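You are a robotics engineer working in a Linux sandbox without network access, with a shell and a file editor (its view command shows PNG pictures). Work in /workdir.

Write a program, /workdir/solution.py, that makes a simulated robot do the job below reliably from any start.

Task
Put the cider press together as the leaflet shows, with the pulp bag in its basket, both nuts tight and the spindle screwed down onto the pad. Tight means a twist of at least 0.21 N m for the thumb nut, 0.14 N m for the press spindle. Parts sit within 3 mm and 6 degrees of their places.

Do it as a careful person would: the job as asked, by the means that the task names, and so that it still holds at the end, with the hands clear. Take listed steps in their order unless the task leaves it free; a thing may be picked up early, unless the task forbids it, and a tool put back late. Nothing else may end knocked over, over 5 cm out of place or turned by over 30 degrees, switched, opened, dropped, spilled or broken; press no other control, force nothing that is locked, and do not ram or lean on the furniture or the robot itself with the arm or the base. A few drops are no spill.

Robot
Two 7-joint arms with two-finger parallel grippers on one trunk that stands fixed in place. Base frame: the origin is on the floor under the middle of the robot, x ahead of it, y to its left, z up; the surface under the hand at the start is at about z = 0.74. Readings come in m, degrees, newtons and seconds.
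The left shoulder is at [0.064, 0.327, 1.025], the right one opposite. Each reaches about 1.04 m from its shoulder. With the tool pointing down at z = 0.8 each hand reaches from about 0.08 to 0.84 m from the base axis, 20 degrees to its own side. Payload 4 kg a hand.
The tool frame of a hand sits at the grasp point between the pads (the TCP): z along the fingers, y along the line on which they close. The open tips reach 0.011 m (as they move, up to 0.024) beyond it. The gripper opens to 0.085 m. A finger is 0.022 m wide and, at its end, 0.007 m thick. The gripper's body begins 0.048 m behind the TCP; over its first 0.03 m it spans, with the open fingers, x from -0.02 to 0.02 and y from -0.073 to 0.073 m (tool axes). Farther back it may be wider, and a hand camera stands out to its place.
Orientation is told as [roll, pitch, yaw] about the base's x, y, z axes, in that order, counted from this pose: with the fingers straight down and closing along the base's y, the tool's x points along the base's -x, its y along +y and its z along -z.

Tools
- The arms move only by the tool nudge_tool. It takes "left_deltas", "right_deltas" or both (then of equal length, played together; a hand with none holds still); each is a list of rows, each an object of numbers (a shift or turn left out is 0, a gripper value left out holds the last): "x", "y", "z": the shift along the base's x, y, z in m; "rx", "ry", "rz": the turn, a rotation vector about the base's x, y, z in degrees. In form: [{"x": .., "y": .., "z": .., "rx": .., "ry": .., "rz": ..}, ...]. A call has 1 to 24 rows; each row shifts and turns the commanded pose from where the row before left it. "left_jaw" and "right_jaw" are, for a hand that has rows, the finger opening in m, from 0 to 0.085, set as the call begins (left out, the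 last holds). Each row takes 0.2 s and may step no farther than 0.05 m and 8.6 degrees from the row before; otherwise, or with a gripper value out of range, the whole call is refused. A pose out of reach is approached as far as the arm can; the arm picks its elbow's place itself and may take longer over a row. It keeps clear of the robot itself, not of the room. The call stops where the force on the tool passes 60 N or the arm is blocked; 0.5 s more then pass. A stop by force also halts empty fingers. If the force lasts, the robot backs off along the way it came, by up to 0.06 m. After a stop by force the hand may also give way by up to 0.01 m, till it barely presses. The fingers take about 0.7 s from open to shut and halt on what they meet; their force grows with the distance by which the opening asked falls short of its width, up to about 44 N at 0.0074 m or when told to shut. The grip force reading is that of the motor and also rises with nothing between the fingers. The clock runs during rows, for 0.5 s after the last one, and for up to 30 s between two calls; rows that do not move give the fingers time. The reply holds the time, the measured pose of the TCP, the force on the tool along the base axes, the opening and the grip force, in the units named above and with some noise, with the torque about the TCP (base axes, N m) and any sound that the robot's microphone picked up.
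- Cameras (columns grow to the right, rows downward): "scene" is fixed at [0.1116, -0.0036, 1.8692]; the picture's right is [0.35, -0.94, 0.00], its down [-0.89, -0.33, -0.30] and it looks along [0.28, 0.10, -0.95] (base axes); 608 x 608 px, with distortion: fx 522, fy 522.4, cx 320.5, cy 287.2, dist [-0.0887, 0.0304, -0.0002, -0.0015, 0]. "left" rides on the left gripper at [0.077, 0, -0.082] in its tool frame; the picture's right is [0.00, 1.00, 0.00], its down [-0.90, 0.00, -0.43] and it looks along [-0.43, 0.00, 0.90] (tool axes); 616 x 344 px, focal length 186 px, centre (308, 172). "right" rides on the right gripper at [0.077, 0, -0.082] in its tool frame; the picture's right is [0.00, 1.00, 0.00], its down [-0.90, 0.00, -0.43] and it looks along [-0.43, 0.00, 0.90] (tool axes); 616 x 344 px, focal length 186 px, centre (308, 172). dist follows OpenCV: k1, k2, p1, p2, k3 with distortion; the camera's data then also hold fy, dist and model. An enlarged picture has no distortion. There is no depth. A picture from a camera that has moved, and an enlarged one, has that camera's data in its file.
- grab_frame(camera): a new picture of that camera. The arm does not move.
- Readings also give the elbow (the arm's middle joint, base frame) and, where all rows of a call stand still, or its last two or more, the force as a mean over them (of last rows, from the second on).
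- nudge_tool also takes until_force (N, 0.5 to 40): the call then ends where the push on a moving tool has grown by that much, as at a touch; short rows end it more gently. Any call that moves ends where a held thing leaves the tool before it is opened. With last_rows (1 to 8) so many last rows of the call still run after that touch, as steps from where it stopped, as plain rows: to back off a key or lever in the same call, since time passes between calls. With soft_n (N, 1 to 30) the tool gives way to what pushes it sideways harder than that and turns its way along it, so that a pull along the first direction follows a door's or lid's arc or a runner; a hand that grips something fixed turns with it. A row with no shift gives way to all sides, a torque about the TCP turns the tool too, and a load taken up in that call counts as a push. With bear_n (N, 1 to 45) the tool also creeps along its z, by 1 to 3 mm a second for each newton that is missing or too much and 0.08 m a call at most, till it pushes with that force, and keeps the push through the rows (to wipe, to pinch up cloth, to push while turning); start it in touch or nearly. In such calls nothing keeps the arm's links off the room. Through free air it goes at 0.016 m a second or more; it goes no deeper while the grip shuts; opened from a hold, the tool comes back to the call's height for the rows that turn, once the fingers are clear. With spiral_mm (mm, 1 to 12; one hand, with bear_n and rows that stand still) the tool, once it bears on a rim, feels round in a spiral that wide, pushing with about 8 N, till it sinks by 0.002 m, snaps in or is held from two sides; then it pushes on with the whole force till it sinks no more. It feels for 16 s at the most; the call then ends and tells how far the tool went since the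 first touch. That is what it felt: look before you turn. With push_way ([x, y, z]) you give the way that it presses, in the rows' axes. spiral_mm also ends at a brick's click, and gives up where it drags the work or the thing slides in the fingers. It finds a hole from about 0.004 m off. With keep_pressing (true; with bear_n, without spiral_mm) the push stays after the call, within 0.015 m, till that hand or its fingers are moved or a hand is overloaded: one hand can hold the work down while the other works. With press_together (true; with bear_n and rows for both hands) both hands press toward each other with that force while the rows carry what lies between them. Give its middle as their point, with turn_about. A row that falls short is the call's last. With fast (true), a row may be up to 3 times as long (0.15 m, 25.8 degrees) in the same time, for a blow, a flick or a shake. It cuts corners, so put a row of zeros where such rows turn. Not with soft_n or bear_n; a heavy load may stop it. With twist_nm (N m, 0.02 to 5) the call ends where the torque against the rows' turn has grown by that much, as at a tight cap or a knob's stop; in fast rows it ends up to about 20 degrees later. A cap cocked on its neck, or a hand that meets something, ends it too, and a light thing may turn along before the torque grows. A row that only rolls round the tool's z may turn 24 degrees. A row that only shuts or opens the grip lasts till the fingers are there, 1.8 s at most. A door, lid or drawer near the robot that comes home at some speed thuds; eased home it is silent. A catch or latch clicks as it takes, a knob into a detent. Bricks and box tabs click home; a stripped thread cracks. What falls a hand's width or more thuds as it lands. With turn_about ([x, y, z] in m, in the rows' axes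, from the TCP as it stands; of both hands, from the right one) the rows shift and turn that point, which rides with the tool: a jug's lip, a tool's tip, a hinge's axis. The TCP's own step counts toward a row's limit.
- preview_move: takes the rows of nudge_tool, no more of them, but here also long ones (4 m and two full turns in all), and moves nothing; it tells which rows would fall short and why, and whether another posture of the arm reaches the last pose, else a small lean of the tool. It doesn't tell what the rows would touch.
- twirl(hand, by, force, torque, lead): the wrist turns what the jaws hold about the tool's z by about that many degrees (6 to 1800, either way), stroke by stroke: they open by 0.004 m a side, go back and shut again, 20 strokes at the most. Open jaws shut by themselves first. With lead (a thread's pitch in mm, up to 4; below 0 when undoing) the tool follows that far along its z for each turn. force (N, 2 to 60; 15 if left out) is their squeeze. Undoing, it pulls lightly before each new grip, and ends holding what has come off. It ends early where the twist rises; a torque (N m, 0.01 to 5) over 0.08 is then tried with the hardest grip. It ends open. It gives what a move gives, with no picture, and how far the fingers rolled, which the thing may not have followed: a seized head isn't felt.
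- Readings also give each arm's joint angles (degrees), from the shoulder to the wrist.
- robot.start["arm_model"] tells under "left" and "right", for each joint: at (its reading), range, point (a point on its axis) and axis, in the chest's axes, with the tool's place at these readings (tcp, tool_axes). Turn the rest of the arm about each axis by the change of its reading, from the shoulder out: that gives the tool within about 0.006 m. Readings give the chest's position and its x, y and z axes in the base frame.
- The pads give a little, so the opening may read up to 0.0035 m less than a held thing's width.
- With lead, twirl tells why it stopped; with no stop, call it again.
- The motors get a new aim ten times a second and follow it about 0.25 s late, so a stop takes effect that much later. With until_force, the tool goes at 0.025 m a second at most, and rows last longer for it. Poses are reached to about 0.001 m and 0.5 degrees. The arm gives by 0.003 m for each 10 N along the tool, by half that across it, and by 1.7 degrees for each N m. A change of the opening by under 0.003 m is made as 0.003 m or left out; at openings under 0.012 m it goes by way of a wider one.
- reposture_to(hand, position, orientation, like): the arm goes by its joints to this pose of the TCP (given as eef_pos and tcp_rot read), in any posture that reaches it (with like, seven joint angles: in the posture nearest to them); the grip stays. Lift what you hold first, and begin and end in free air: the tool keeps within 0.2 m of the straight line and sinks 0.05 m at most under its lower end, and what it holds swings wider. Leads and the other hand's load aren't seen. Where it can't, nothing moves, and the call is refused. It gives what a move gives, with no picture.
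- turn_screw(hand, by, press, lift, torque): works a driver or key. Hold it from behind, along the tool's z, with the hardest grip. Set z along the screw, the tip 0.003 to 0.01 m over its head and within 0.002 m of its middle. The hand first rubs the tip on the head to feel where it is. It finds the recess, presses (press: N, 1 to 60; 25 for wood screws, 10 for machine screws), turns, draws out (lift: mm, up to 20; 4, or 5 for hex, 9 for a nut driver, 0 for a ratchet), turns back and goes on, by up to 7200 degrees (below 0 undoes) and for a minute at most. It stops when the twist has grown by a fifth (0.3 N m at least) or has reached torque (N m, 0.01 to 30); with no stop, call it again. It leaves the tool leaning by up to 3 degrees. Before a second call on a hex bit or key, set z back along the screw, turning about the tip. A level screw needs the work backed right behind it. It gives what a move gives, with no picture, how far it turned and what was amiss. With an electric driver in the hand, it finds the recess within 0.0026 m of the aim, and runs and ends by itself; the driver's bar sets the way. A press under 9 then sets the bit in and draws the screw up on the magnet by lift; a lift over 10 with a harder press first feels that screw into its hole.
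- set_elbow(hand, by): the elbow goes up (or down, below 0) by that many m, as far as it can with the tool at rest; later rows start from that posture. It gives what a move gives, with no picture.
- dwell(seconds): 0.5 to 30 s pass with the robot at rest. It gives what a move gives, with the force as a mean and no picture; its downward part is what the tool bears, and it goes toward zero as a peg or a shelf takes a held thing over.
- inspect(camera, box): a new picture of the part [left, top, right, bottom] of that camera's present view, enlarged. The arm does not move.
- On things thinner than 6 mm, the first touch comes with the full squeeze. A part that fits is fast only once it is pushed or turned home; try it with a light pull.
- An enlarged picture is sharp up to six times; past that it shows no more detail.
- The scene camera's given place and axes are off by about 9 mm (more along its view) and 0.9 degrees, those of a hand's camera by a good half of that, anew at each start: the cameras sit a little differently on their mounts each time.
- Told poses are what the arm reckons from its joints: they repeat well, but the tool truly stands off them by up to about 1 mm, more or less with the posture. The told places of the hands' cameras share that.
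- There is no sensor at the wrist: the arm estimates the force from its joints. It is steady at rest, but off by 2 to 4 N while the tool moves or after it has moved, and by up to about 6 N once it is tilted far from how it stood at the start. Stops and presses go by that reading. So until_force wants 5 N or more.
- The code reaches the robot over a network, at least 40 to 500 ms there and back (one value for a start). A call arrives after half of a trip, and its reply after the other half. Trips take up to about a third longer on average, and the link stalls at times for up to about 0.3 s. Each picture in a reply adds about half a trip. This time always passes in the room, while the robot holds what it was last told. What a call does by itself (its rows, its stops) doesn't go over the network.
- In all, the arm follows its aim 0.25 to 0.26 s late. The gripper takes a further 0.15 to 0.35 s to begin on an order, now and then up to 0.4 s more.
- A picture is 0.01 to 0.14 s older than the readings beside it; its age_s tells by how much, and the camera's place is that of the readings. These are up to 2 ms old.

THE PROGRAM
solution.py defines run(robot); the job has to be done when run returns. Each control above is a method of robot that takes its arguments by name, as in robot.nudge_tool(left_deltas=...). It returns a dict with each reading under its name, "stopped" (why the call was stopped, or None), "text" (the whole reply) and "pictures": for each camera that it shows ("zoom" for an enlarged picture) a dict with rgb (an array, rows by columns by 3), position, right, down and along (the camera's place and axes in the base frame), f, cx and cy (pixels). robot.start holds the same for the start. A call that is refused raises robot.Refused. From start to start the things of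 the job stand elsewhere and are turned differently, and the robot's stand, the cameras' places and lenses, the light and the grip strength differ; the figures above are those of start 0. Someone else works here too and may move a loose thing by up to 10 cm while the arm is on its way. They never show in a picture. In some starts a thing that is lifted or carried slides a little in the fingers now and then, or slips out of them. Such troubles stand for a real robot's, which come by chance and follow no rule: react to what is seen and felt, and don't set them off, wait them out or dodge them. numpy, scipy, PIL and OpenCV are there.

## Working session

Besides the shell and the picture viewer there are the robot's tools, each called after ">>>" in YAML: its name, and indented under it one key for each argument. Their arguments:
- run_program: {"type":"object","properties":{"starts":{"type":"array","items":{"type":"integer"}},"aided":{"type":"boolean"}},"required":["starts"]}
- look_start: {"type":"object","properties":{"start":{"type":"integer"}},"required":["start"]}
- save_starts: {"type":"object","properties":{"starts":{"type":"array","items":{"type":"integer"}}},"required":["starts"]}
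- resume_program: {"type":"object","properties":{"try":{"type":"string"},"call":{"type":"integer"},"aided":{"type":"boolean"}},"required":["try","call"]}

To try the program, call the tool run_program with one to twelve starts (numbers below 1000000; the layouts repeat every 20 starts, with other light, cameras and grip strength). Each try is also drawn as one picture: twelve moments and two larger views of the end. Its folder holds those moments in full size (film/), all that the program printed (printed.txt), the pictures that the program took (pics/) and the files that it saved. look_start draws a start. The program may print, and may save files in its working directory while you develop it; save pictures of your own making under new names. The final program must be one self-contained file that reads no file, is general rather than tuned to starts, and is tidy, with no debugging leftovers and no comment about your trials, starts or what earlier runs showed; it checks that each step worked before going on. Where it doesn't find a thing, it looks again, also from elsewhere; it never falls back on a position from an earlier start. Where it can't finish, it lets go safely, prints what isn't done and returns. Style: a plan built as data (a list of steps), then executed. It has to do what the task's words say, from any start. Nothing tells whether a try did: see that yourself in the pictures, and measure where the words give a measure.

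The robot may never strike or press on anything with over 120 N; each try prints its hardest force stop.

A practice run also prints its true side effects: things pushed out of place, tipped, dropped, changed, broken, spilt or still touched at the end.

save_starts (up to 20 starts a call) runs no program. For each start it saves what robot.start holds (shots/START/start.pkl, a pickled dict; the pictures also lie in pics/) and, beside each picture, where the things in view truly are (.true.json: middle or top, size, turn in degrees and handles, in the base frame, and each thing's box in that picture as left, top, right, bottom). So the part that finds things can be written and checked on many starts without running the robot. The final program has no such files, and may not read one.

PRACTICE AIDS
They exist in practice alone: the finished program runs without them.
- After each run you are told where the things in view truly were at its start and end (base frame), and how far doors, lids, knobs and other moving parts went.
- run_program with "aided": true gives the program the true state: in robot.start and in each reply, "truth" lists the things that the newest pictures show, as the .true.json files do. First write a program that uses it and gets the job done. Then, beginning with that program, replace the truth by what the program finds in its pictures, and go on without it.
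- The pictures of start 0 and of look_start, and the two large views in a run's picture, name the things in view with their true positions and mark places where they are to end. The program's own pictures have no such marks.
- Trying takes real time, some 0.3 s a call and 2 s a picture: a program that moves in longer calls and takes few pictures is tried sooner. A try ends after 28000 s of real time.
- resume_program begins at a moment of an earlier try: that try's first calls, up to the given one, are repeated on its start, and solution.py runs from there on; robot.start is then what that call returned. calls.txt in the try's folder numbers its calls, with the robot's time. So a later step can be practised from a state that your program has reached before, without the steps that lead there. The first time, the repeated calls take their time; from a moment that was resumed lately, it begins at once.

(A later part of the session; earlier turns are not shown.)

>>> run_program:
  starts: [101,108,111,112,113,114,115,116,117,118,119,120]

```text
start 101: the program ran to its end; ended at 1562 s after 662 calls; force stops 0; side effects: none; picture: runs/034_start101/film.png
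truly, at the start (base frame, m): press base middle [0.401, 0.096, 0.831], turned -90.0 degrees; pocket ring middle [0.238, 0.376, 0.752], turned 77.0 degrees; stave middle [0.42, 0.524, 0.792], turned -96.0 degrees; stave middle [0.413, 0.459, 0.792], turned -96.0 degrees; stave middle [0.406, 0.393, 0.792], turned -96.0 degrees; stave middle [0.398, 0.327, 0.792], turned -96.0 degrees; stave middle [0.465, 0.519, 0.792], turned -96.0 degrees; stave middle [0.458, 0.454, 0.792], turned -96.0 degrees; stave middle [0.451, 0.388, 0.792], turned -96.0 degrees; stave middle [0.443, 0.322, 0.792], turned -96.0 degrees; top hoop middle [0.326, -0.153, 0.75], turned -107.0 degrees; pulp bag middle [0.278, 0.621, 0.784], turned 48.0 degrees; pressing plate middle [0.298, -0.322, 0.755], turned -28.0 degrees; pressure pad middle [0.582, 0.214, 0.748], turned 46.0 degrees; cross beam middle [0.509, -0.253, 0.748], turned -97.0 degrees; thumb nut middle [0.542, 0.093, 0.747], turned 148.0 degrees
truly, at the end (base frame, m): press base middle [0.401, 0.096, 0.831], turned -90.0 degrees; pocket ring middle [0.412, 0.096, 0.788], turned 1.0 degrees; stave middle [0.433, 0.047, 0.826], turned -157.0 degrees; stave middle [0.362, 0.116, 0.826], turned 68.0 degrees; stave middle [0.391, 0.146, 0.826], turned 24.0 degrees; stave middle [0.462, 0.118, 0.826], turned 113.0 degrees; stave middle [0.392, 0.046, 0.826], turned 158.0 degrees; stave middle [0.362, 0.075, 0.826], turned -67.0 degrees; stave middle [0.432, 0.147, 0.826], turned -22.0 degrees; stave middle [0.462, 0.076, 0.826], turned 68.0 degrees; top hoop middle [0.412, 0.096, 0.864], turned -89.0 degrees; pulp bag middle [0.412, 0.096, 0.826], turned -42.0 degrees; pressing plate middle [0.412, 0.096, 0.863], turned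 21.0 degrees; pressure pad middle [0.412, 0.097, 0.88], turned 17.0 degrees; cross beam middle [0.412, 0.096, 0.904], turned -90.0 degrees; thumb nut middle [0.412, 0.214, 0.919], turned -113.0 degrees
lay the cross beam over the studs: the cross beam slipped out of the fingers
The press is put together.

start 108: the program ran to its end; ended at 1580 s after 777 calls; force stops 0; side effects: none; picture: runs/034_start108/film.png
truly, at the start (base frame, m): press base middle [0.479, 0.064, 0.831], turned 15.0 degrees; pocket ring middle [0.428, 0.301, 0.752], turned 13.0 degrees; stave middle [0.619, 0.455, 0.792], turned -86.0 degrees; stave middle [0.624, 0.389, 0.792], turned -86.0 degrees; stave middle [0.628, 0.323, 0.792], turned -86.0 degrees; stave middle [0.633, 0.258, 0.792], turned -86.0 degrees; stave middle [0.664, 0.458, 0.792], turned -86.0 degrees; stave middle [0.669, 0.392, 0.792], turned -86.0 degrees; stave middle [0.673, 0.326, 0.792], turned -86.0 degrees; stave middle [0.678, 0.261, 0.792], turned -86.0 degrees; top hoop middle [0.463, -0.181, 0.75], turned -168.0 degrees; pulp bag middle [0.422, 0.469, 0.784], turned 135.0 degrees; pressing plate middle [0.441, -0.379, 0.755], turned -173.0 degrees; pressure pad middle [0.556, -0.405, 0.748], turned -140.0 degrees; cross beam middle [0.643, -0.22, 0.748], turned -85.0 degrees; thumb nut middle [0.68, 0.081, 0.747], turned -119.0 degrees
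truly, at the end (base frame, m): press base middle [0.479, 0.064, 0.831], turned 15.0 degrees; pocket ring middle [0.476, 0.075, 0.788], turned -75.0 degrees; stave middle [0.432, 0.042, 0.826], turned -52.0 degrees; stave middle [0.442, 0.118, 0.826], turned -143.0 degrees; stave middle [0.519, 0.108, 0.826], turned -52.0 degrees; stave middle [0.508, 0.033, 0.826], turned -142.0 degrees; stave middle [0.468, 0.022, 0.826], turned -7.0 degrees; stave middle [0.422, 0.083, 0.826], turned -97.0 degrees; stave middle [0.482, 0.129, 0.826], turned -8.0 degrees; stave middle [0.529, 0.068, 0.826], turned -97.0 degrees; top hoop middle [0.475, 0.075, 0.864], turned -119.0 degrees; pulp bag middle [0.476, 0.075, 0.826], turned 76.0 degrees; pressing plate middle [0.476, 0.075, 0.863], turned -114.0 degrees; pressure pad middle [0.476, 0.075, 0.88], turned -80.0 degrees; cross beam middle [0.477, 0.076, 0.904], turned -165.0 degrees; thumb nut middle [0.59, 0.106, 0.919], turned 24.0 degrees
tighten the spindle: the left arm was held up
tighten the spindle: the left arm was held up
tighten the spindle: the left arm was held up
tighten the spindle: the left arm was held up
tighten the spindle: the left arm was held up
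Stopped: the left arm was held up. Not done: tighten the spindle; take the hands away

start 111: the program ran to its end; ended at 1518 s after 682 calls; force stops 0; side effects: none; picture: runs/034_start111/film.png
truly, at the start (base frame, m): press base middle [0.432, -0.05, 0.831], turned 174.0 degrees; pocket ring middle [0.287, 0.214, 0.752], turned 9.0 degrees; stave middle [0.423, 0.391, 0.792], turned -76.0 degrees; stave middle [0.44, 0.327, 0.792], turned -76.0 degrees; stave middle [0.456, 0.264, 0.792], turned -76.0 degrees; stave middle [0.473, 0.2, 0.792], turned -76.0 degrees; stave middle [0.467, 0.403, 0.792], turned -76.0 degrees; stave middle [0.483, 0.339, 0.792], turned -76.0 degrees; stave middle [0.5, 0.275, 0.792], turned -76.0 degrees; stave middle [0.516, 0.211, 0.792], turned -76.0 degrees; top hoop middle [0.309, -0.341, 0.75], turned -15.0 degrees; pulp bag middle [0.311, 0.383, 0.784], turned 19.0 degrees; pressing plate middle [0.32, -0.546, 0.755], turned 52.0 degrees; pressure pad middle [0.364, -0.205, 0.748], turned -180.0 degrees; cross beam middle [0.503, -0.379, 0.748], turned -90.0 degrees; thumb nut middle [0.442, -0.44, 0.747], turned -3.0 degrees
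truly, at the end (base frame, m): press base middle [0.432, -0.05, 0.831], turned 174.0 degrees; pocket ring middle [0.43, -0.062, 0.788], turned -51.0 degrees; stave middle [0.405, -0.11, 0.826], turned -28.0 degrees; stave middle [0.383, -0.037, 0.826], turned -118.0 degrees; stave middle [0.456, -0.015, 0.826], turned -27.0 degrees; stave middle [0.478, -0.088, 0.826], turned -118.0 degrees; stave middle [0.446, -0.114, 0.826], turned -163.0 degrees; stave middle [0.379, -0.078, 0.826], turned -73.0 degrees; stave middle [0.415, -0.011, 0.826], turned 17.0 degrees; stave middle [0.482, -0.047, 0.826], turned -73.0 degrees; top hoop middle [0.43, -0.061, 0.864], turned 39.0 degrees; pulp bag middle [0.43, -0.061, 0.826], turned -32.0 degrees; pressing plate middle [0.431, -0.061, 0.863], turned 121.0 degrees; pressure pad middle [0.431, -0.061, 0.88], turned -140.0 degrees; cross beam middle [0.43, -0.062, 0.904], turned 175.0 degrees; thumb nut middle [0.313, -0.05, 0.919], turned 151.0 degrees
The press is put together.

start 112: the program ran to its end; ended at 1389 s after 662 calls; force stops 0; side effects: none; picture: runs/034_start112/film.png
truly, at the start (base frame, m): press base middle [0.495, 0.001, 0.831], turned -94.0 degrees; pocket ring middle [0.397, 0.248, 0.752], turned -94.0 degrees; stave middle [0.555, 0.413, 0.792], turned -95.0 degrees; stave middle [0.549, 0.348, 0.792], turned -95.0 degrees; stave middle [0.543, 0.282, 0.792], turned -95.0 degrees; stave middle [0.537, 0.216, 0.792], turned -95.0 degrees; stave middle [0.6, 0.409, 0.792], turned -95.0 degrees; stave middle [0.594, 0.344, 0.792], turned -95.0 degrees; stave middle [0.588, 0.278, 0.792], turned -95.0 degrees; stave middle [0.582, 0.212, 0.792], turned -95.0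 degrees; top hoop middle [0.406, -0.246, 0.75], turned -107.0 degrees; pulp bag middle [0.42, 0.45, 0.784], turned -149.0 degrees; pressing plate middle [0.41, -0.429, 0.755], turned 42.0 degrees; pressure pad middle [0.58, -0.225, 0.748], turned 142.0 degrees; cross beam middle [0.658, -0.308, 0.748], turned -85.0 degrees; thumb nut middle [0.336, -0.069, 0.747], turned 90.0 degrees
truly, at the end (base frame, m): press base middle [0.495, 0.001, 0.831], turned -94.0 degrees; pocket ring middle [0.506, 0.0, 0.788], turned -139.0 degrees; stave middle [0.481, -0.048, 0.826], turned -27.0 degrees; stave middle [0.457, 0.024, 0.826], turned -117.0 degrees; stave middle [0.53, 0.048, 0.826], turned -27.0 degrees; stave middle [0.557, 0.017, 0.826], turned 108.0 degrees; stave middle [0.523, -0.051, 0.826], turned 18.0 degrees; stave middle [0.454, -0.017, 0.826], turned -72.0 degrees; stave middle [0.489, 0.051, 0.826], turned 18.0 degrees; stave middle [0.554, -0.025, 0.826], turned -117.0 degrees; top hoop middle [0.506, 0.0, 0.864], turned -94.0 degrees; pulp bag middle [0.506, 0.001, 0.826], turned 148.0 degrees; pressing plate middle [0.506, 0.0, 0.863], turned 83.0 degrees; pressure pad middle [0.506, 0.0, 0.88], turned 168.0 degrees; cross beam middle [0.506, 0.001, 0.904], turned -94.0 degrees; thumb nut middle [0.514, 0.118, 0.919], turned -163.0 degrees
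The press is put together.

start 113: the program ran to its end; ended at 1438 s after 665 calls; force stops 0; side effects: none; picture: runs/034_start113/film.png
truly, at the start (base frame, m): press base middle [0.393, 0.101, 0.831], turned 10.0 degrees; pocket ring middle [0.33, 0.395, 0.752], turned 168.0 degrees; stave middle [0.473, 0.54, 0.792], turned -87.0 degrees; stave middle [0.476, 0.474, 0.792], turned -87.0 degrees; stave middle [0.48, 0.408, 0.792], turned -87.0 degrees; stave middle [0.484, 0.343, 0.792], turned -87.0 degrees; stave middle [0.518, 0.543, 0.792], turned -87.0 degrees; stave middle [0.521, 0.477, 0.792], turned -87.0 degrees; stave middle [0.525, 0.411, 0.792], turned -87.0 degrees; stave middle [0.529, 0.345, 0.792], turned -87.0 degrees; top hoop middle [0.38, -0.137, 0.75], turned 108.0 degrees; pulp bag middle [0.276, 0.551, 0.784], turned -160.0 degrees; pressing plate middle [0.331, -0.38, 0.755], turned 45.0 degrees; pressure pad middle [0.619, 0.013, 0.748], turned 26.0 degrees; cross beam middle [0.553, -0.19, 0.748], turned -95.0 degrees; thumb nut middle [0.623, -0.155, 0.747], turned 37.0 degrees
truly, at the end (base frame, m): press base middle [0.393, 0.101, 0.831], turned 10.0 degrees; pocket ring middle [0.39, 0.112, 0.788], turned 100.0 degrees; stave middle [0.378, 0.059, 0.826], turned -12.0 degrees; stave middle [0.337, 0.123, 0.826], turned -103.0 degrees; stave middle [0.402, 0.165, 0.826], turned -12.0 degrees; stave middle [0.443, 0.1, 0.826], turned -102.0 degrees; stave middle [0.42, 0.066, 0.826], turned -147.0 degrees; stave middle [0.345, 0.083, 0.826], turned -57.0 degrees; stave middle [0.361, 0.158, 0.826], turned 33.0 degrees; stave middle [0.435, 0.141, 0.826], turned -57.0 degrees; top hoop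 middle [0.389, 0.112, 0.864], turned 145.0 degrees; pulp bag middle [0.39, 0.112, 0.826], turned 120.0 degrees; pressing plate middle [0.39, 0.112, 0.863], turned 127.0 degrees; pressure pad middle [0.39, 0.112, 0.88], turned 21.0 degrees; cross beam middle [0.39, 0.112, 0.904], turned -169.0 degrees; thumb nut middle [0.507, 0.134, 0.919], turned 151.0 degrees
lay the pressing plate on the bag: the pressing plate is not where it should be
The press is put together.

start 114: the program ran to its end; ended at 1529 s after 782 calls; force stops 0; side effects: none; picture: runs/034_start114/film.png
truly, at the start (base frame, m): press base middle [0.409, -0.054, 0.831], turned -91.0 degrees; pocket ring middle [0.302, 0.235, 0.752], turned -84.0 degrees; stave middle [0.473, 0.376, 0.792], turned -88.0 degrees; stave middle [0.476, 0.31, 0.792], turned -88.0 degrees; stave middle [0.478, 0.244, 0.792], turned -88.0 degrees; stave middle [0.481, 0.178, 0.792], turned -88.0 degrees; stave middle [0.518, 0.378, 0.792], turned -88.0 degrees; stave middle [0.521, 0.312, 0.792], turned -88.0 degrees; stave middle [0.523, 0.246, 0.792], turned -88.0 degrees; stave middle [0.526, 0.18, 0.792], turned -88.0 degrees; top hoop middle [0.265, -0.285, 0.75], turned 6.0 degrees; pulp bag middle [0.274, 0.402, 0.784], turned 30.0 degrees; pressing plate middle [0.369, -0.462, 0.755], turned -68.0 degrees; pressure pad middle [0.414, -0.273, 0.748], turned 16.0 degrees; cross beam middle [0.557, -0.342, 0.748], turned -84.0 degrees; thumb nut middle [0.263, -0.119, 0.747], turned 78.0 degrees
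truly, at the end (base frame, m): press base middle [0.409, -0.054, 0.831], turned -91.0 degrees; pocket ring middle [0.421, -0.055, 0.788], turned -135.0 degrees; stave middle [0.4, -0.104, 0.826], turned -23.0 degrees; stave middle [0.372, -0.034, 0.826], turned -113.0 degrees; stave middle [0.442, -0.005, 0.826], turned -23.0 degrees; stave middle [0.47, -0.076, 0.826], turned -113.0 degrees; stave middle [0.442, -0.105, 0.826], turned -158.0 degrees; stave middle [0.372, -0.075, 0.826], turned -68.0 degrees; stave middle [0.401, -0.005, 0.826], turned -158.0 degrees; stave middle [0.472, -0.034, 0.826], turned -68.0 degrees; top hoop middle [0.422, -0.054, 0.864], turned 45.0 degrees; pulp bag middle [0.422, -0.054, 0.826], turned -46.0 degrees; pressing plate middle [0.421, -0.054, 0.863], turned -9.0 degrees; pressure pad middle [0.421, -0.055, 0.88], turned 46.0 degrees; cross beam middle [0.421, -0.054, 0.904], turned -91.0 degrees; thumb nut middle [0.422, 0.064, 0.919], turned -175.0 degrees
stand stave 3 in its pocket: the stave does not go into its place
set the top hoop on the staves: the top hoop slipped out of the fingers
The press is put together.

start 115: the program ran to its end; ended at 1300 s after 623 calls; force stops 0; side effects: none; picture: runs/034_start115/film.png
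truly, at the start (base frame, m): press base middle [0.445, 0.099, 0.831], turned -90.0 degrees; pocket ring middle [0.304, 0.34, 0.752], turned -90.0 degrees; stave middle [0.455, 0.547, 0.792], turned -92.0 degrees; stave middle [0.453, 0.481, 0.792], turned -92.0 degrees; stave middle [0.451, 0.415, 0.792], turned -92.0 degrees; stave middle [0.449, 0.349, 0.792], turned -92.0 degrees; stave middle [0.5, 0.546, 0.792], turned -92.0 degrees; stave middle [0.498, 0.48, 0.792], turned -92.0 degrees; stave middle [0.496, 0.414, 0.792], turned -92.0 degrees; stave middle [0.494, 0.348, 0.792], turned -92.0 degrees; top hoop middle [0.293, -0.151, 0.75], turned -92.0 degrees; pulp bag middle [0.343, 0.565, 0.784], turned -148.0 degrees; pressing plate middle [0.258, -0.311, 0.755], turned 165.0 degrees; pressure pad middle [0.438, -0.152, 0.748], turned 77.0 degrees; cross beam middle [0.53, -0.239, 0.748], turned -97.0 degrees; thumb nut middle [0.459, -0.344, 0.747], turned 80.0 degrees
truly, at the end (base frame, m): press base middle [0.445, 0.099, 0.831], turned -90.0 degrees; pocket ring middle [0.457, 0.099, 0.788], turned -134.0 degrees; stave middle [0.436, 0.049, 0.826], turned 158.0 degrees; stave middle [0.406, 0.119, 0.826], turned -112.0 degrees; stave middle [0.436, 0.148, 0.826], turned 23.0 degrees; stave middle [0.506, 0.119, 0.826], turned -67.0 degrees; stave middle [0.478, 0.049, 0.826], turned -158.0 degrees; stave middle [0.407, 0.077, 0.826], turned -67.0 degrees; stave middle [0.477, 0.148, 0.826], turned -22.0 degrees; stave middle [0.507, 0.078, 0.826], turned -112.0 degrees; top hoop middle [0.456, 0.098, 0.864], turned -90.0 degrees; pulp bag middle [0.456, 0.097, 0.826], turned 137.0 degrees; pressing plate middle [0.456, 0.099, 0.863], turned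 -165.0 degrees; pressure pad middle [0.456, 0.099, 0.88], turned 106.0 degrees; cross beam middle [0.456, 0.099, 0.904], turned -90.0 degrees; thumb nut middle [0.456, -0.019, 0.919], turned -139.0 degrees
The press is put together.

start 116: the program ran to its end; ended at 1255 s after 630 calls; force stops 0; side effects: none; picture: runs/034_start116/film.png
truly, at the start (base frame, m): press base middle [0.43, -0.002, 0.831], turned -92.0 degrees; pocket ring middle [0.308, 0.221, 0.752], turned -90.0 degrees; stave middle [0.463, 0.429, 0.792], turned -100.0 degrees; stave middle [0.452, 0.364, 0.792], turned -100.0 degrees; stave middle [0.44, 0.299, 0.792], turned -100.0 degrees; stave middle [0.428, 0.234, 0.792], turned -100.0 degrees; stave middle [0.507, 0.422, 0.792], turned -100.0 degrees; stave middle [0.496, 0.357, 0.792], turned -100.0 degrees; stave middle [0.484, 0.292, 0.792], turned -100.0 degrees; stave middle [0.473, 0.227, 0.792], turned -100.0 degrees; top hoop middle [0.282, -0.24, 0.75], turned -99.0 degrees; pulp bag middle [0.305, 0.417, 0.784], turned 88.0 degrees; pressing plate middle [0.337, -0.489, 0.755], turned -95.0 degrees; pressure pad middle [0.266, 0.072, 0.748], turned 165.0 degrees; cross beam middle [0.454, -0.356, 0.748], turned -85.0 degrees; thumb nut middle [0.278, -0.39, 0.747], turned -146.0 degrees
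truly, at the end (base frame, m): press base middle [0.429, -0.002, 0.831], turned -92.0 degrees; pocket ring middle [0.441, -0.002, 0.788], turned 177.0 degrees; stave middle [0.391, -0.02, 0.826], turned -70.0 degrees; stave middle [0.393, 0.021, 0.826], turned -115.0 degrees; stave middle [0.465, 0.047, 0.826], turned -25.0 degrees; stave middle [0.49, -0.025, 0.826], turned -115.0 degrees; stave middle [0.418, -0.05, 0.826], turned -25.0 degrees; stave middle [0.423, 0.049, 0.826], turned 20.0 degrees; stave middle [0.492, 0.016, 0.826], turned -70.0 degrees; stave middle [0.46, -0.053, 0.826], turned -160.0 degrees; top hoop middle [0.44, -0.002, 0.864], turned -92.0 degrees; pulp bag middle [0.44, -0.001, 0.826], turned 26.0 degrees; pressing plate middle [0.44, -0.002, 0.863], turned -37.0 degrees; pressure pad middle [0.439, -0.001, 0.88], turned 178.0 degrees; cross beam middle [0.44, -0.002, 0.904], turned -92.0 degrees; thumb nut middle [0.445, 0.116, 0.919], turned 31.0 degrees
start the spindle on its thread: the spindle is not where it should be
start the spindle on its thread: the spindle is not where it should be
start the spindle on its thread: the spindle is not where it should be
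start the spindle on its thread: the spindle is not where it should be
start the spindle on its thread: the spindle is not where it should be
Stopped: the spindle is not where it should be. Not done: start the spindle on its thread; tighten the spindle; take the hands away

start 117: the program ran to its end; ended at 1596 s after 780 calls; force stops 0; side effects: none; picture: runs/034_start117/film.png
truly, at the start (base frame, m): press base middle [0.552, -0.007, 0.831], turned -96.0 degrees; pocket ring middle [0.415, 0.287, 0.752], turned -71.0 degrees; stave middle [0.547, 0.404, 0.792], turned -88.0 degrees; stave middle [0.55, 0.338, 0.792], turned -88.0 degrees; stave middle [0.552, 0.272, 0.792], turned -88.0 degrees; stave middle [0.554, 0.206, 0.792], turned -88.0 degrees; stave middle [0.592, 0.406, 0.792], turned -88.0 degrees; stave middle [0.595, 0.34, 0.792], turned -88.0 degrees; stave middle [0.597, 0.274, 0.792], turned -88.0 degrees; stave middle [0.599, 0.208, 0.792], turned -88.0 degrees; top hoop middle [0.413, -0.253, 0.75], turned -1.0 degrees; pulp bag middle [0.355, 0.447, 0.784], turned 102.0 degrees; pressing plate middle [0.387, -0.421, 0.755], turned 146.0 degrees; pressure pad middle [0.54, -0.488, 0.748], turned -5.0 degrees; cross beam middle [0.619, -0.322, 0.748], turned -88.0 degrees; thumb nut middle [0.764, -0.34, 0.747], turned -152.0 degrees
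truly, at the end (base frame, m): press base middle [0.552, -0.007, 0.831], turned -96.0 degrees; pocket ring middle [0.563, -0.009, 0.788], turned -140.0 degrees; stave middle [0.538, -0.057, 0.826], turned -27.0 degrees; stave middle [0.515, 0.016, 0.826], turned -117.0 degrees; stave middle [0.547, 0.043, 0.826], turned 18.0 degrees; stave middle [0.615, 0.008, 0.826], turned 108.0 degrees; stave middle [0.58, -0.06, 0.826], turned 18.0 degrees; stave middle [0.512, -0.026, 0.826], turned -73.0 degrees; stave middle [0.588, 0.039, 0.826], turned -27.0 degrees; stave middle [0.611, -0.034, 0.826], turned 63.0 degrees; top hoop middle [0.563, -0.008, 0.864], turned 40.0 degrees; pulp bag middle [0.563, -0.008, 0.826], turned 51.0 degrees; pressing plate middle [0.564, -0.008, 0.863], turned -175.0 degrees; pressure pad middle [0.563, -0.009, 0.88], turned 46.0 degrees; cross beam middle [0.564, -0.008, 0.904], turned -96.0 degrees; thumb nut middle [0.552, -0.126, 0.919], turned -177.0 degrees
set the top hoop on the staves: the top hoop slipped out of the fingers
set the pressure pad on the plate: the pressure pad slipped out of the fingers
lay the cross beam over the studs: the cross beam slipped out of the fingers
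The press is put together.

start 118: the program ran to its end; ended at 501 s after 299 calls; force stops 0; side effects: none; picture: runs/034_start118/film.png
truly, at the start (base frame, m): press base middle [0.414, 0.1, 0.831], turned -90.0 degrees; pocket ring middle [0.28, 0.376, 0.752], turned 12.0 degrees; stave middle [0.42, 0.543, 0.792], turned -95.0 degrees; stave middle [0.415, 0.477, 0.792], turned -95.0 degrees; stave middle [0.41, 0.412, 0.792], turned -95.0 degrees; stave middle [0.404, 0.346, 0.792], turned -95.0 degrees; stave middle [0.465, 0.54, 0.792], turned -95.0 degrees; stave middle [0.46, 0.474, 0.792], turned -95.0 degrees; stave middle [0.455, 0.408, 0.792], turned -95.0 degrees; stave middle [0.449, 0.342, 0.792], turned -95.0 degrees; top hoop middle [0.324, -0.149, 0.75], turned -101.0 degrees; pulp bag middle [0.291, 0.536, 0.784], turned -123.0 degrees; pressing plate middle [0.335, -0.354, 0.755], turned 177.0 degrees; pressure pad middle [0.468, -0.159, 0.748], turned 18.0 degrees; cross beam middle [0.554, -0.124, 0.748], turned -89.0 degrees; thumb nut middle [0.574, 0.076, 0.747], turned 102.0 degrees
truly, at the end (base frame, m): press base middle [0.414, 0.1, 0.831], turned -90.0 degrees; pocket ring middle [0.425, 0.1, 0.788], turned 1.0 degrees; stave middle [0.419, 0.539, 0.792], turned -95.0 degrees; stave middle [0.376, 0.078, 0.826], turned 113.0 degrees; stave middle [0.405, 0.149, 0.826], turned 23.0 degrees; stave middle [0.445, 0.15, 0.826], turned -22.0 degrees; stave middle [0.438, 0.068, 0.801], turned 19.0 degrees; stave middle [0.405, 0.05, 0.826], turned 158.0 degrees; stave middle [0.375, 0.12, 0.826], turned -112.0 degrees; stave middle [0.475, 0.12, 0.826], turned -67.0 degrees; top hoop middle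 [0.324, -0.149, 0.75], turned -101.0 degrees; pulp bag middle [0.291, 0.536, 0.784], turned -123.0 degrees; pressing plate middle [0.335, -0.354, 0.755], turned 177.0 degrees; pressure pad middle [0.468, -0.159, 0.748], turned 18.0 degrees; cross beam middle [0.554, -0.124, 0.748], turned -89.0 degrees; thumb nut middle [0.574, 0.076, 0.747], turned 102.0 degrees
stand stave 7 in its pocket: the stave slipped out of the fingers
stand stave 7 in its pocket: the stave cannot be taken as it lies
stand stave 7 in its pocket: the stave cannot be taken as it lies
stand stave 7 in its pocket: the stave is not where it should be
stand stave 7 in its pocket: the stave cannot be taken as it lies
stand stave 7 in its pocket: the stave is not where it should be
Stopped: the stave is not where it should be. Not done: stand stave 7 in its pocket; stand stave 8 in its pocket; set the top hoop on the staves; put the pulp bag in the basket; lay the pressing plate on the bag; set the pressure pad on the plate; lay the cross beam over the studs; start the first thumb nut on its thread; tighten the first thumb nut; start the second thumb nut on its thread; tighten the second thumb nut; start the spindle on its thread; tighten the spindle; take the hands away

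start 119: the program ran to its end; ended at 1480 s after 642 calls; force stops 0; side effects: none; picture: runs/034_start119/film.png
truly, at the start (base frame, m): press base middle [0.41, -0.033, 0.831], turned -7.0 degrees; pocket ring middle [0.349, 0.28, 0.752], turned -87.0 degrees; stave middle [0.474, 0.441, 0.792], turned -88.0 degrees; stave middle [0.476, 0.375, 0.792], turned -88.0 degrees; stave middle [0.478, 0.309, 0.792], turned -88.0 degrees; stave middle [0.48, 0.243, 0.792], turned -88.0 degrees; stave middle [0.519, 0.443, 0.792], turned -88.0 degrees; stave middle [0.521, 0.377, 0.792], turned -88.0 degrees; stave middle [0.523, 0.311, 0.792], turned -88.0 degrees; stave middle [0.525, 0.245, 0.792], turned -88.0 degrees; top hoop middle [0.327, -0.317, 0.75], turned 73.0 degrees; pulp bag middle [0.335, 0.433, 0.784], turned -126.0 degrees; pressing plate middle [0.39, -0.528, 0.755], turned -152.0 degrees; pressure pad middle [0.463, -0.268, 0.748], turned -114.0 degrees; cross beam middle [0.613, -0.214, 0.748], turned -94.0 degrees; thumb nut middle [0.581, 0.129, 0.747], turned 174.0 degrees
truly, at the end (base frame, m): press base middle [0.41, -0.033, 0.831], turned -7.0 degrees; pocket ring middle [0.411, -0.022, 0.788], turned -142.0 degrees; stave middle [0.383, -0.069, 0.826], turned -30.0 degrees; stave middle [0.364, 0.004, 0.826], turned -120.0 degrees; stave middle [0.437, 0.024, 0.826], turned -30.0 degrees; stave middle [0.457, -0.049, 0.826], turned -120.0 degrees; stave middle [0.424, -0.075, 0.826], turned 15.0 degrees; stave middle [0.358, -0.036, 0.826], turned -75.0 degrees; stave middle [0.396, 0.03, 0.826], turned 15.0 degrees; stave middle [0.463, -0.009, 0.826], turned -75.0 degrees; top hoop middle [0.41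, -0.022, 0.864], turned 83.0 degrees; pulp bag middle [0.411, -0.022, 0.826], turned 167.0 degrees; pressing plate middle [0.411, -0.022, 0.863], turned -84.0 degrees; pressure pad middle [0.411, -0.023, 0.88], turned -76.0 degrees; cross beam middle [0.411, -0.022, 0.904], turned 173.0 degrees; thumb nut middle [0.528, -0.036, 0.919], turned -63.0 degrees
set the top hoop on the staves: the top hoop is not where it should be
The press is put together.

start 120: the program ran to its end; ended at 634 s after 414 calls; force stops 0; side effects: none; picture: runs/034_start120/film.png
truly, at the start (base frame, m): press base middle [0.413, 0.1, 0.831], turned -90.0 degrees; pocket ring middle [0.286, 0.373, 0.752], turned -76.0 degrees; stave middle [0.481, 0.507, 0.792], turned -104.0 degrees; stave middle [0.465, 0.444, 0.792], turned -104.0 degrees; stave middle [0.449, 0.38, 0.792], turned -104.0 degrees; stave middle [0.432, 0.316, 0.792], turned -104.0 degrees; stave middle [0.525, 0.496, 0.792], turned -104.0 degrees; stave middle [0.509, 0.432, 0.792], turned -104.0 degrees; stave middle [0.492, 0.368, 0.792], turned -104.0 degrees; stave middle [0.476, 0.305, 0.792], turned -104.0 degrees; top hoop middle [0.364, -0.138, 0.75], turned -96.0 degrees; pulp bag middle [0.273, 0.518, 0.784], turned 0.0 degrees; pressing plate middle [0.43, -0.383, 0.755], turned 52.0 degrees; pressure pad middle [0.256, 0.187, 0.748], turned -144.0 degrees; cross beam middle [0.571, -0.203, 0.748], turned -84.0 degrees; thumb nut middle [0.297, -0.275, 0.747], turned -77.0 degrees
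truly, at the end (base frame, m): press base middle [0.413, 0.1, 0.831], turned -90.0 degrees; pocket ring middle [0.425, 0.1, 0.788], turned -90.0 degrees; stave middle [0.475, 0.079, 0.826], turned 68.0 degrees; stave middle [0.376, 0.078, 0.826], turned 113.0 degrees; stave middle [0.405, 0.149, 0.826], turned 23.0 degrees; stave middle [0.446, 0.149, 0.826], turned 158.0 degrees; stave middle [0.446, 0.05, 0.826], turned -157.0 degrees; stave middle [0.405, 0.049, 0.826], turned 158.0 degrees; stave middle [0.375, 0.12, 0.826], turned -112.0 degrees; stave middle [0.475, 0.12, 0.826], turned 113.0 degrees; top hoop middle [0.425, 0.099, 0.864], turned -90.0 degrees; pulp bag middle [0.426, 0.101, 0.826], turned -75.0 degrees; pressing plate middle [0.425, 0.1, 0.863], turned 112.0 degrees; pressure pad middle [0.424, 0.101, 0.88], turned -144.0 degrees; cross beam middle [0.425, 0.101, 0.904], turned -90.0 degrees; thumb nut middle [0.297, -0.275, 0.747], turned -77.0 degrees
start the first thumb nut on its thread: the thumb nut is not where it should be
start the first thumb nut on its thread: the thumb nut cannot be taken as it lies
start the first thumb nut on its thread: the thumb nut cannot be taken as it lies
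start the first thumb nut on its thread: the thumb nut cannot be taken as it lies
start the first thumb nut on its thread: the thumb nut cannot be taken as it lies
Stopped: the thumb nut cannot be taken as it lies. Not done: start the first thumb nut on its thread; tighten the first thumb nut; start the second thumb nut on its thread; tighten the second thumb nut; start the spindle on its thread; tighten the spindle; take the hands away
```

```bash
cd /workdir; awk '/^STEP/{on=($2==20)} on' runs/034_start108/log.txt | sed 's/nudge_ //; s/deltas=//; s/ t=[0-9.]*//' | cut -c1-330 | sed -n 20,50p
```

```text
#651 l 1r[0.7,-0.2,-0.0,-0.1,-0.0,-0.1] p=[478. 76.5 1001.6] e=[-0.5 0.6 0.3][0.3 0. 0.3] F=[0 -2 -2] Tz=-0.04 w=42.0 q=[35 26 7 80 -3 73 -77]
#652 twirl l by=720 force=15 torque=0.2 lead=4 p=[477.9 76.6 993.3] e=[-0.6 0.7 -8. ][-0.7 0.1 179.6] F=[-2 -2 -1] Tz=0.03 w=37.6 q=[11 30 -33 81 17 73 87] STOP= fingers rolled: 720.0 | strokes: 5
#653 l 1r[0.0,0.0,0.0,0.0,0.0,0.0] jaw=0.042 p=[477.8 76.6 993.3] e=[-0.1 0. 0. ][0. 0. 0.] F=[-2 -2 -1] Tz=0.04 w=42.3 q=[11 30 -33 81 17 73 87]
#654 l 2r[0.0,0.0,24.9,0.0,0.0,0.0] p=[478.1 76.1 1018.5] e=[0.2 -0.5 0.3][-0.1 -0.1 -0. ] F=[1 -2 -1] Tz=-0.13 w=42.3 q=[11 29 -34 78 16 77 87]
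#655 l 23r[-0.1,-0.5,-7.9,-0.3,-0.0,180.5] jaw=0.0 p=[478.1 76.3 1010.8] e=[0.3 0.2 0.6][-0.1 0.2 0.5] F=[-1 -1 -2] Tz=-0.02 w=0.0 q=[36 26 7 79 -3 75 -77]
#656 l 13r[0.0,0.0,-24.0,0.0,0.0,0.0] until_force=6 p=[478.2 76.4 998.2] e=[0.4 0.3 12. ][-0.1 0.2 0.3] F=[-2 -2 -2] Tz=-0.09 w=0.0 q=[36 27 7 81 -3 73 -77] STOP=stopped in row 11 (left hand): felt
#657 l 1r[0.0,0.0,8.0,0.0,0.0,0.0] p=[478.5 76.1 1006.3] e=[0.3 -0.3 0.1][-0.1 -0.1 0. ] F=[-1 -1 -2] Tz=-0.04 w=0.0 q=[36 26 7 80 -3 74 -77]
TOUCH 1.0
#658 l 1r[0.0,0.0,0.0,0.0,0.0,0.0] jaw=0.042 p=[478.5 76.2 1006.5] e=[0.3 -0.2 0.3][0. 0. 0.] F=[-1 -1 -2] Tz=-0.04 w=42.3 q=[36 26 7 80 -3 74 -77]
#659 l 4r[-0.4,-0.3,-12.9,0.1,-0.2,-0.3] until_force=8 p=[478.1 75.9 993.9] e=[0.3 -0.2 0.6][0.2 -0.2 -0.1] F=[-2 -1 -1] Tz=-0.06 w=42.3 q=[36 27 7 82 -3 72 -77]
#660 l 1r[-0.2,0.2,-0.5,-0.2,0.2,0.1] p=[478.1 75.7 993.4] e=[0.6 -0.6 0.7][0.5 -0.3 -0.2] F=[-1 -1 -2] Tz=-0.07 w=42.3 q=[36 27 7 81 -3 72 -77]
#661 l 1r[0.0,0.0,0.0,0.0,0.0,0.0] jaw=0.052 p=[478. 75.8 992.5] e=[0.5 -0.5 -0.2][-0. -0.2 -0.2] F=[-1 -1 -1] Tz=-0.08 w=52.4 q=[36 27 7 82 -3 72 -76]
#662 l 5r[0.0,0.0,-16.0,0.0,0.0,0.0] until_force=8 p=[477.6 76.5 976.5] e=[0.1 0.2 -0.2][-0.1 -0.2 -0.2] F=[0 -2 -1] Tz=-0.08 w=52.4 q=[36 27 7 84 -4 69 -76]
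#663 l 24r[0.0,0.0,0.0,-0.1,-0.2,-48.0] twist_nm=0.3 p=[477.7 76. 977.5] e=[0.2 -0.3 0.8][0.1 -0.2 -0.1] F=[0 -1 -1] Tz=-0.01 w=52.4 q=[28 28 -4 83 2 69 -33]
#664 l 24r[0.0,0.0,0.0,-0.1,-0.2,-48.0] twist_nm=0.3 p=[477.5 75.9 977.3] e=[-0. -0.4 0.6][-0.4 0.1 -0. ] F=[-1 -1 -1] Tz=-0.1 w=52.4 q=[21 28 -16 83 7 69 10]
#665 l 24r[0.0,0.0,0.0,-0.1,-0.2,-48.0] twist_nm=0.3 p=[477.8 76.4 976.6] e=[0.3 0.1 -0.1][-0.5 0.3 -0.1] F=[1 0 -1] Tz=-0.05 w=52.4 q=[14 30 -27 83 13 70 53]
#666 l 24r[0.0,0.0,0.0,-0.1,-0.2,-48.0] twist_nm=0.3 p=[478.1 75.7 976.7] e=[0.6 -0.6 -0. ][-0.4 0.6 0.1] F=[-1 -1 -3] Tz=0.12 w=52.8 q=[8 33 -39 82 20 72 96]
#667 l 2r[0.0,0.0,0.0,0.0,0.0,10.0] p=[477.9 76.3 977.4] e=[0.4 -0. 0.7][-0.5 0.5 -0. ] F=[-1 -1 -2] Tz=-0.06 w=52.4 q=[9 32 -36 82 18 72 87]
#668 l 1r[0.0,0.0,0.0,0.0,0.0,0.0] jaw=0.0524 p=[477.9 76.4 977.1] e=[0.4 0.1 0.4][-0.5 0.5 -0.1] F=[-1 -1 -1] Tz=-0.06 w=52.4 q=[9 32 -36 82 18 72 87]
#669 l 2r[0.0,0.0,33.3,0.0,0.0,0.0] p=[477.5 76. 1011.1] e=[-0. -0.3 1. ][-0.5 0.4 -0.1] F=[-1 0 -1] Tz=-0.15 w=52.4 q=[9 31 -37 78 17 77 88]
#670 l 23r[0.2,-0.2,0.2,0.1,0.1,181.9] jaw=0.0 p=[477.9 75.6 1010.8] e=[0.1 -0.5 0.6][0.4 -0.6 -0. ] F=[0 0 -2] Tz=-0.08 w=0.0 q=[35 26 5 80 -2 74 -78]
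#671 l 13r[0.0,0.0,-24.0,-0.0,-0.0,0.0] until_force=6 p=[477.4 75.8 997.6] e=[-0.4 -0.3 11.4][0.5 -0.5 -0.2] F=[-2 1 0] Tz=-0.12 w=0.0 q=[35 26 5 81 -2 72 -78] STOP=stopped in row 10 (left hand): felt
#672 l 1r[0.0,0.0,8.0,0.0,0.0,0.0] p=[477.2 76.2 1005.5] e=[-0.2 0.4 -0.1][-0.1 -0.1 -0. ] F=[-2 -1 -1] Tz=-0.12 w=0.0 q=[35 26 5 80 -2 74 -78]
TOUCH 0.4
#673 l 1r[0.0,0.0,0.0,0.0,0.0,0.0] jaw=0.042 p=[477.2 76.2 1005.3] e=[-0.2 0.4 -0.3][-0.1 -0.1 -0. ] F=[-2 -1 -1] Tz=-0.12 w=42.0 q=[35 26 5 80 -2 74 -78]
#674 l 4r[0.4,0.3,-12.9,-0.5,0.5,0.2] until_force=8 p=[478.3 76.2 992.6] e=[0.5 0.1 -0.1][-0. -0. 0.3] F=[-1 1 -2] Tz=-0.03 w=42.0 q=[34 27 5 82 -2 72 -78]
#675 l 1r[-0.4,-0.1,0.0,0.0,-0.0,-0.2] p=[478.2 76.1 993. ] e=[0.8 0. 0.3][-0.1 -0.1 0.4] F=[-1 1 -2] Tz=-0.02 w=42.0 q=[34 27 5 82 -2 72 -78]
#676 l 1r[0.0,0.0,0.0,0.0,0.0,0.0] jaw=0.052 p=[477.8 76.3 992.8] e=[0.4 0.2 0.1][-0.1 -0.1 0.4] F=[0 1 -2] Tz=0.0 w=52.0 q=[34 27 5 82 -2 72 -78]
#677 l 5r[0.0,0.0,-16.0,0.0,0.0,0.0] until_force=8 p=[477.7 76.5 976.6] e=[0.3 0.4 -0.1][-0. -0. 0.4] F=[0 1 -1] Tz=-0.08 w=52.0 q=[34 27 5 84 -2 69 -78]
#678 l 24r[0.0,0.0,0.0,-0.0,0.0,-48.0] twist_nm=0.3 p=[477.9 76.9 976.8] e=[0.5 0.8 0.1][0. -0.1 30.9] F=[1 -1 -3] Tz=0.01 w=52.0 q=[32 27 1 83 0 69 -62] STOP=stopped in row 10 (left hand): the torque grew by the amount asked
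#679 l 2r[0.0,0.0,0.0,-0.0,-0.0,10.0] p=[477.9 76.8 976.7] e=[0. -0.1 -0.1][-0.1 0.1 -0. ] F=[1 -1 -3] Tz=-0.1 w=52.0 q=[33 27 3 84 -2 69 -71]
```

```bash
cd /workdir && grep -E 'FOUND (spindle|rack)' runs/034_start116/log.txt; ./S 034_start116 19 | grep -v -E 'fit tip' | head -70
```

```text
STEP 19 start the spindle on its thread after call 535 cpu 60
CHOOSE spindle left (0, 0, 48) yaw 119 lean 36 ('stage', ([0.5385, 0.3147, 0.746 ]), 0) 0.1s
#537 repost r p=[420. -450. 1080.] e=[-0. -0. -0.][-0.1 -0.1 0.2] F=[1 0 2] Tz=0.06 w=43.5 q7=104
 guess spindle 0 0.47 [0.67 0.557 0.74 ]
 guess spindle 1 1.3 [0.583 0.473 0.746]
 guess spindle 1 1.3 [0.65 0.342 0.746]
 refine spindle [ 0.2 0.1 -0.5 -0. -0.1 -2.1] 0.79
 refine spindle [7.8 2.1 0. 0. 0. 0. ] 0.26
 refine spindle [-3.3 -0. 1. -0.1 2. -7.7] 0.79
 refine spindle [ 0.4 -0.2 1.5 -0. 0.4 6.7] 0.45
LOCATE spindle [ 0.2 0.1 -0.5 0.1 -0.1 -2. ] 0.7s
HOLD 3.2s [-9.5 0.3 8.7 -0.2 0.4 0.7] PRIOR 
 fit mark [0. 0.1 0. 0. 0. 0. ] 0.42
LINEUP [13.3 2.8 -4.7 0. -0.4 -0.5] 3.6s
#562 l 13r[0,0,-32.0,0,0,0] uf=10 p=[530.9 322.7 824. ] e=[-0.4 0.7 9.6][0.2 -0.1 -0.3] F=[2 -1 1] Tz=-0.02 w=11.6 q7=91 STOP=felt
LOWER True [ 0.5 -0.4 3.7]
#567 repost l p=[420.4 450. 1080.3] e=[0.4 0. 0.3][0. 0.2 0. ] F=[1 0 0] Tz=-0.15 w=21.7 q7=104
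CHOOSE spindle left (0, 0, 85) yaw -132 lean 0 final 0.1s
 refine spindle [-4. -2.2 0. 0. -0. 3.5] 0.39
PRINT start the spindle on its thread: the spindle is not where it should be
 refine spindle [-2.8 -1. 0. 0. -0. 1.6] 0.25
 guess spindle 0 0.7 [0.515 0.083 0.74 ]
 guess spindle 0 0.64 [0.473 0.11 0.74 ]
 guess spindle 0 0.54 [0.47 0.134 0.74 ]
 guess spindle 0 0.49 [0.74 0.566 0.74 ]
 guess spindle 0 0.67 [0.479 0.146 0.767]
 guess spindle 0 0.65 [0.476 0.122 0.767]
 guess spindle 0 0.63 [0.515 0.101 0.767]
 guess spindle 0 0.58 [0.545 0.251 0.767]
 guess spindle 0 0.56 [0.392 0.083 0.767]
 guess spindle 1 1.3 [0.61 0.26 0.773]
 guess spindle 1 1.3 [0.462 0.26 0.773]
 guess spindle 1 0.53 [0.469 0.017 0.773]
 guess spindle 1 0.53 [0.556 0.137 0.773]
 guess spindle 1 0.45 [0.492 0.071 0.773]
 guess spindle 1 0.45 [0.425 0.203 0.773]
 refine spindle [ 5.2 9.7 0. 0. 0. -3.3] 0.45
 refine spindle [7.8 0.1 0. 0. 0. 4.2] 0.44
 refine spindle [-7. -1.2 0. 0. 0. 0.4] 0.41
 refine spindle [-5.5 11.1 0. 0. 0. -2.7] 0.39
 refine spindle [ 3.7 5.3 0. 0. 0. -3.8] 0.42
 refine spindle [ 2. -0.5 0. 0. 0. 7.1] 0.45
 refine spindle [-4.7 3.7 0. 0. 0. -0. ] 0.42
 refine spindle [ 3.9 0.8 0. 0. 0. -5.5] 0.56
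 refine spindle [-1.2 -8.6 0. 0. 0. -1. ] 0.52
 refine spindle [-0.7 -0. 0.1 -0. 0.6 0.5] 0.58
 refine spindle [-2.4 0.1 -0.7 -0. 2.5 -2.1] 0.53
 refine spindle [-6.9 0.8 -7.8 -0.1 5.6 -0.8] 0.48
 refine spindle [-4.4 -1.6 15.7 0. 5.9 1.1] 0.27
 refine spindle [ 6.8 0.1 -1. 0. 1. 0.3] 0.37
 refine spindle [ 0.2 -0.6 5.7 0. -0.4 -0.1] 0.29
SEEK spindle [0.61 0.261 0.773] -85 84 
SEEK spindle [0.61 0.261 0.773] -85 84 
CHOOSE spindle left (0, 0, 48) yaw -179 lean 36 ('stage', ([0.5388, 0.3148, 0.746 ]), 0) 0.3s
 guess spindle 0 0.85 [0.481 0.141 0.74 ]
 guess spindle 0 0.94 [0.499 0.15 0.767]
 guess spindle 0 0.46 [0.562 0.273 0.767]
 guess spindle 1 1.3 [0.612 0.261 0.773]
 guess spindle 1 1.3 [0.464 0.261 0.773]
 guess spindle 1 0.52 [0.463 0.055 0.773]
 guess spindle 1 0.52 [0.463 0.203 0.773]
 refine spindle [ 5. -0.1 1. -0. -1.6 -0.4] 0.5
 refine spindle [ 6.1 -2.7 0. 0. 0. 0.6] 0.3
 refine spindle [ 2.9 1.8 0. 0. 0. -1.1] 0.32
 refine spindle [-4. 0.7 0. 0. 0. 5.7] 0.38
 refine spindle [ 5. -0.3 3. -0. -1.1 0. ] 0.5
 refine spindle [ 8.2 -0.7 7.2 -0.1 -4.8 2. ] 0.41
 refine spindle [ 8.1 0.2 -1.7 -0. -4.1 0.8] 0.35
 refine spindle [-6.6 0. -0.1 0. 1.2 2.1] 0.27
PRINT start the spindle on its thread: the spindle is not where it should be
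```

```bash
cd /workdir && grep -E 'FOUND (thumb)' runs/034_start120/log.txt; ./S 034_start120 15 | grep -v -E 'fit tip' | head -40; ./S 034_start118 8 | grep -v -E 'fit tip|guess' | head -50
```

```text
STEP 15 start the first thumb nut on its thread after call 377 cpu 56
CHOOSE thumb nut left (0, 0, 14) yaw 135 lean 0 final 0.1s
#379 repost r p=[420. -450. 1079.5] e=[-0. -0. -0.5][0.3 0.1 -0.1] F=[-1 2 0] Tz=-0.02 w=49.5 q7=104
 guess thumb nut 0 1.02 [0.574 0.134 0.74 ]
 refine thumb nut [ 1. -1.9 0. 0. 0. 0. ] 0.73
 refine thumb nut [1.1 0.9 0. 0. 0. 0. ] 0.73
LOCATE thumb nut [ 1.1 -2.1 0. 0. 0. 0. ] 0.1s
PRINT start the first thumb nut on its thread: the thumb nut is not where it should be
 guess thumb nut 0 0.81 [0.527 0.12 0.74 ]
 refine thumb nut [-0. -0.3 0. 0. 0. 0. ] 0.78
SEEK thumb nut [0.527 0.12 0.74 ] 0 0 
PRINT start the first thumb nut on its thread: the thumb nut cannot be taken as it lies
 guess thumb nut 0 0.8 [0.527 0.12 0.74 ]
 refine thumb nut [-0. 0.3 0. 0. 0. 0. ] 0.76
SEEK thumb nut [0.527 0.12 0.74 ] 0 0 
PRINT start the first thumb nut on its thread: the thumb nut cannot be taken as it lies
 guess thumb nut 0 0.8 [0.527 0.12 0.74 ]
 refine thumb nut [-0.3 -0.4 0. 0. 0. 0. ] 0.77
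SEEK thumb nut [0.527 0.12 0.74 ] 0 0 
PRINT start the first thumb nut on its thread: the thumb nut cannot be taken as it lies
 guess thumb nut 0 0.78 [0.527 0.12 0.74 ]
 refine thumb nut [-0.2 0.2 0. 0. 0. 0. ] 0.78
SEEK thumb nut [0.527 0.12 0.74 ] 0 0 
PRINT start the first thumb nut on its thread: the thumb nut cannot be taken as it lies
Traceback (most recent call last):
 File "solution.py", line 2040, in _new_perform
 try: _perform(job, step)
 ~~~~~~~~^^^^^^^^^^^
 File "solution.py", line 1850, in perform
 raise setback
 File "solution.py", line 1845, in perform
 return step.action(self, *step.details)
 ~~~~~~~~~~~^^^^^^^^^^^^^^^^^^^^^
 File "solution.py", line 1745, in fit_part
 arm = self.fetch(thing, place)
 File "solution.py", line 1708, in fetch
 grasp = self.take(thing, place)
 File "solution.py", line 1587, in take
 grasp = self.choose(thing, place)
 File "solution.py", line 1964, in new
STEP 8 stand stave 7 in its pocket after call 214 cpu 46
CHOOSE stave left (0, 0, 92) yaw 85 lean 0 final 0.0s
 refine stave [ 0.2 -0.1 0. 0. 0. -0.1] 0.82
LOCATE stave [-0.3 -0.7 0. 0. 0. -0.3] 1.0s
#223 l 20r[-1.4,-494.9,42.6,0,0,118.0] p=[461.9 45.4 909.4] e=[-0.3 -0.1 0.2][-0.2 0. -0. ] F=[-1 0 -1] Tz=0.17 w=0 q7=-64 STOP=the held thing left the tool
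PRINT stand stave 7 in its pocket: the stave slipped out of the fingers
 refine press base [ 0.6 0.1 0. 0. 0. -0.2] 0.71
 refine press base [0.6 0.1 0. 0. 0. 1.1] 0.71
 refine pocket ring [0.1 0.4 0. 0. 0. 0.1] 0.7
 refine stave [-7.3 0.4 0. 0. -0. -9.1] 0.36
 refine stave [11.1 -1.1 0. 0. 0. 0.1] 0.26
 refine stave [9.9 8.9 0. 0. 0. 0.1] 0.22
 refine stave [ 2.1 -10.3 0. 0. 0. 4. ] 0.48
 refine stave [ 1.7 -1.1 0. 0. 0. 0.1] 0.22
 refine stave [ 5.2 7.1 0. 0. 0. -8.1] 0.25
 refine stave [1.1 0.5 0. 0. 0. 0.1] 0.28
 refine stave [-11.7 0.1 0. 0. 0. -3.9] 0.52
 refine stave [-12.7 -3.2 0. 0. 0. 4.1] 0.25
 refine stave [ 0. -1.2 12.2 0.1 0. 0. ] 0.39
 refine stave [ 0. 1.3 -12.2 0.3 0. 0. ] 0.39
 refine stave [ 0. -3.8 -13. -1.6 -0. -0. ] 0.33
 refine stave [ 0. -0. -2.7 -2.4 -0. -0. ] 0.34
 refine stave [ 0. -1.8 3.3 -0.4 -0. -0. ] 0.37
 refine stave [ 0. 1. -13. -0.5 -0. -0. ] 0.38
 refine stave [ 0. -0.5 -4.8 0.5 0. 0. ] 0.39
 refine stave [ 0. 1.7 -5.9 0.6 0. 0. ] 0.38
 refine stave [ 0. -1.2 11.4 -0. -0. -0. ] 0.37
 refine stave [ 0. 1.2 -11.1 0. 0. 0. ] 0.38
 refine stave [ 0. -1. 2.1 0.4 0. 0. ] 0.39
 refine stave [ 0. 1.5 -1.9 0.2 0. 0. ] 0.4
 refine stave [ 0. -1. 8.9 -0.8 -0. -0. ] 0.37
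 refine stave [ 0. 0.1 -14.2 -0.5 -0. -0. ] 0.36
 refine stave [ 0. -1.5 10.5 -0.2 -0. -0. ] 0.37
 refine stave [ 0. 0.9 2.1 -0.6 -0. -0. ] 0.36
 refine stave [ 0. 3.5 -6.9 1.7 0. 0. ] 0.29
 refine stave [ 0. -0.9 10. 1.6 0. 0. ] 0.31
 refine stave [ 0. -1.1 2.3 0.4 0. 0. ] 0.37
 refine stave [ 0. 1.8 -2.5 0.5 0. 0. ] 0.37
SEEK stave [0.62 0.085 0.767] 68 0 
SEEK stave [0.62 0.085 0.767] 68 0 
CHOOSE stave left (0, 0, 92) yaw 68 lean 0 final 0.0s
 refine stave [ 3.2 -4.4 0. 0. 0. -4. ] 0.35
 refine stave [0. 2. 0.7 2.5 0. 0. ] 0.51
 refine stave [-0. 2.1 -0.3 2.6 0. 0. ] 0.5
 refine stave [ 0. -0.5 3.3 0.6 0. 0. ] 0.57
 refine stave [ 0. 1.5 -3.4 0.6 0. 0. ] 0.58
 refine stave [ 0. -1. -2.5 -0. -0. -0. ] 0.55
 refine stave [ 1. 0.8 -5.5 -0.1 -0.8 2.8] 0.67
 refine stave [ 0. -2.9 -0.5 -1.6 -0. -0. ] 0.42
 refine stave [ 0. 3. 2.3 -2.2 -0. -0. ] 0.41
```

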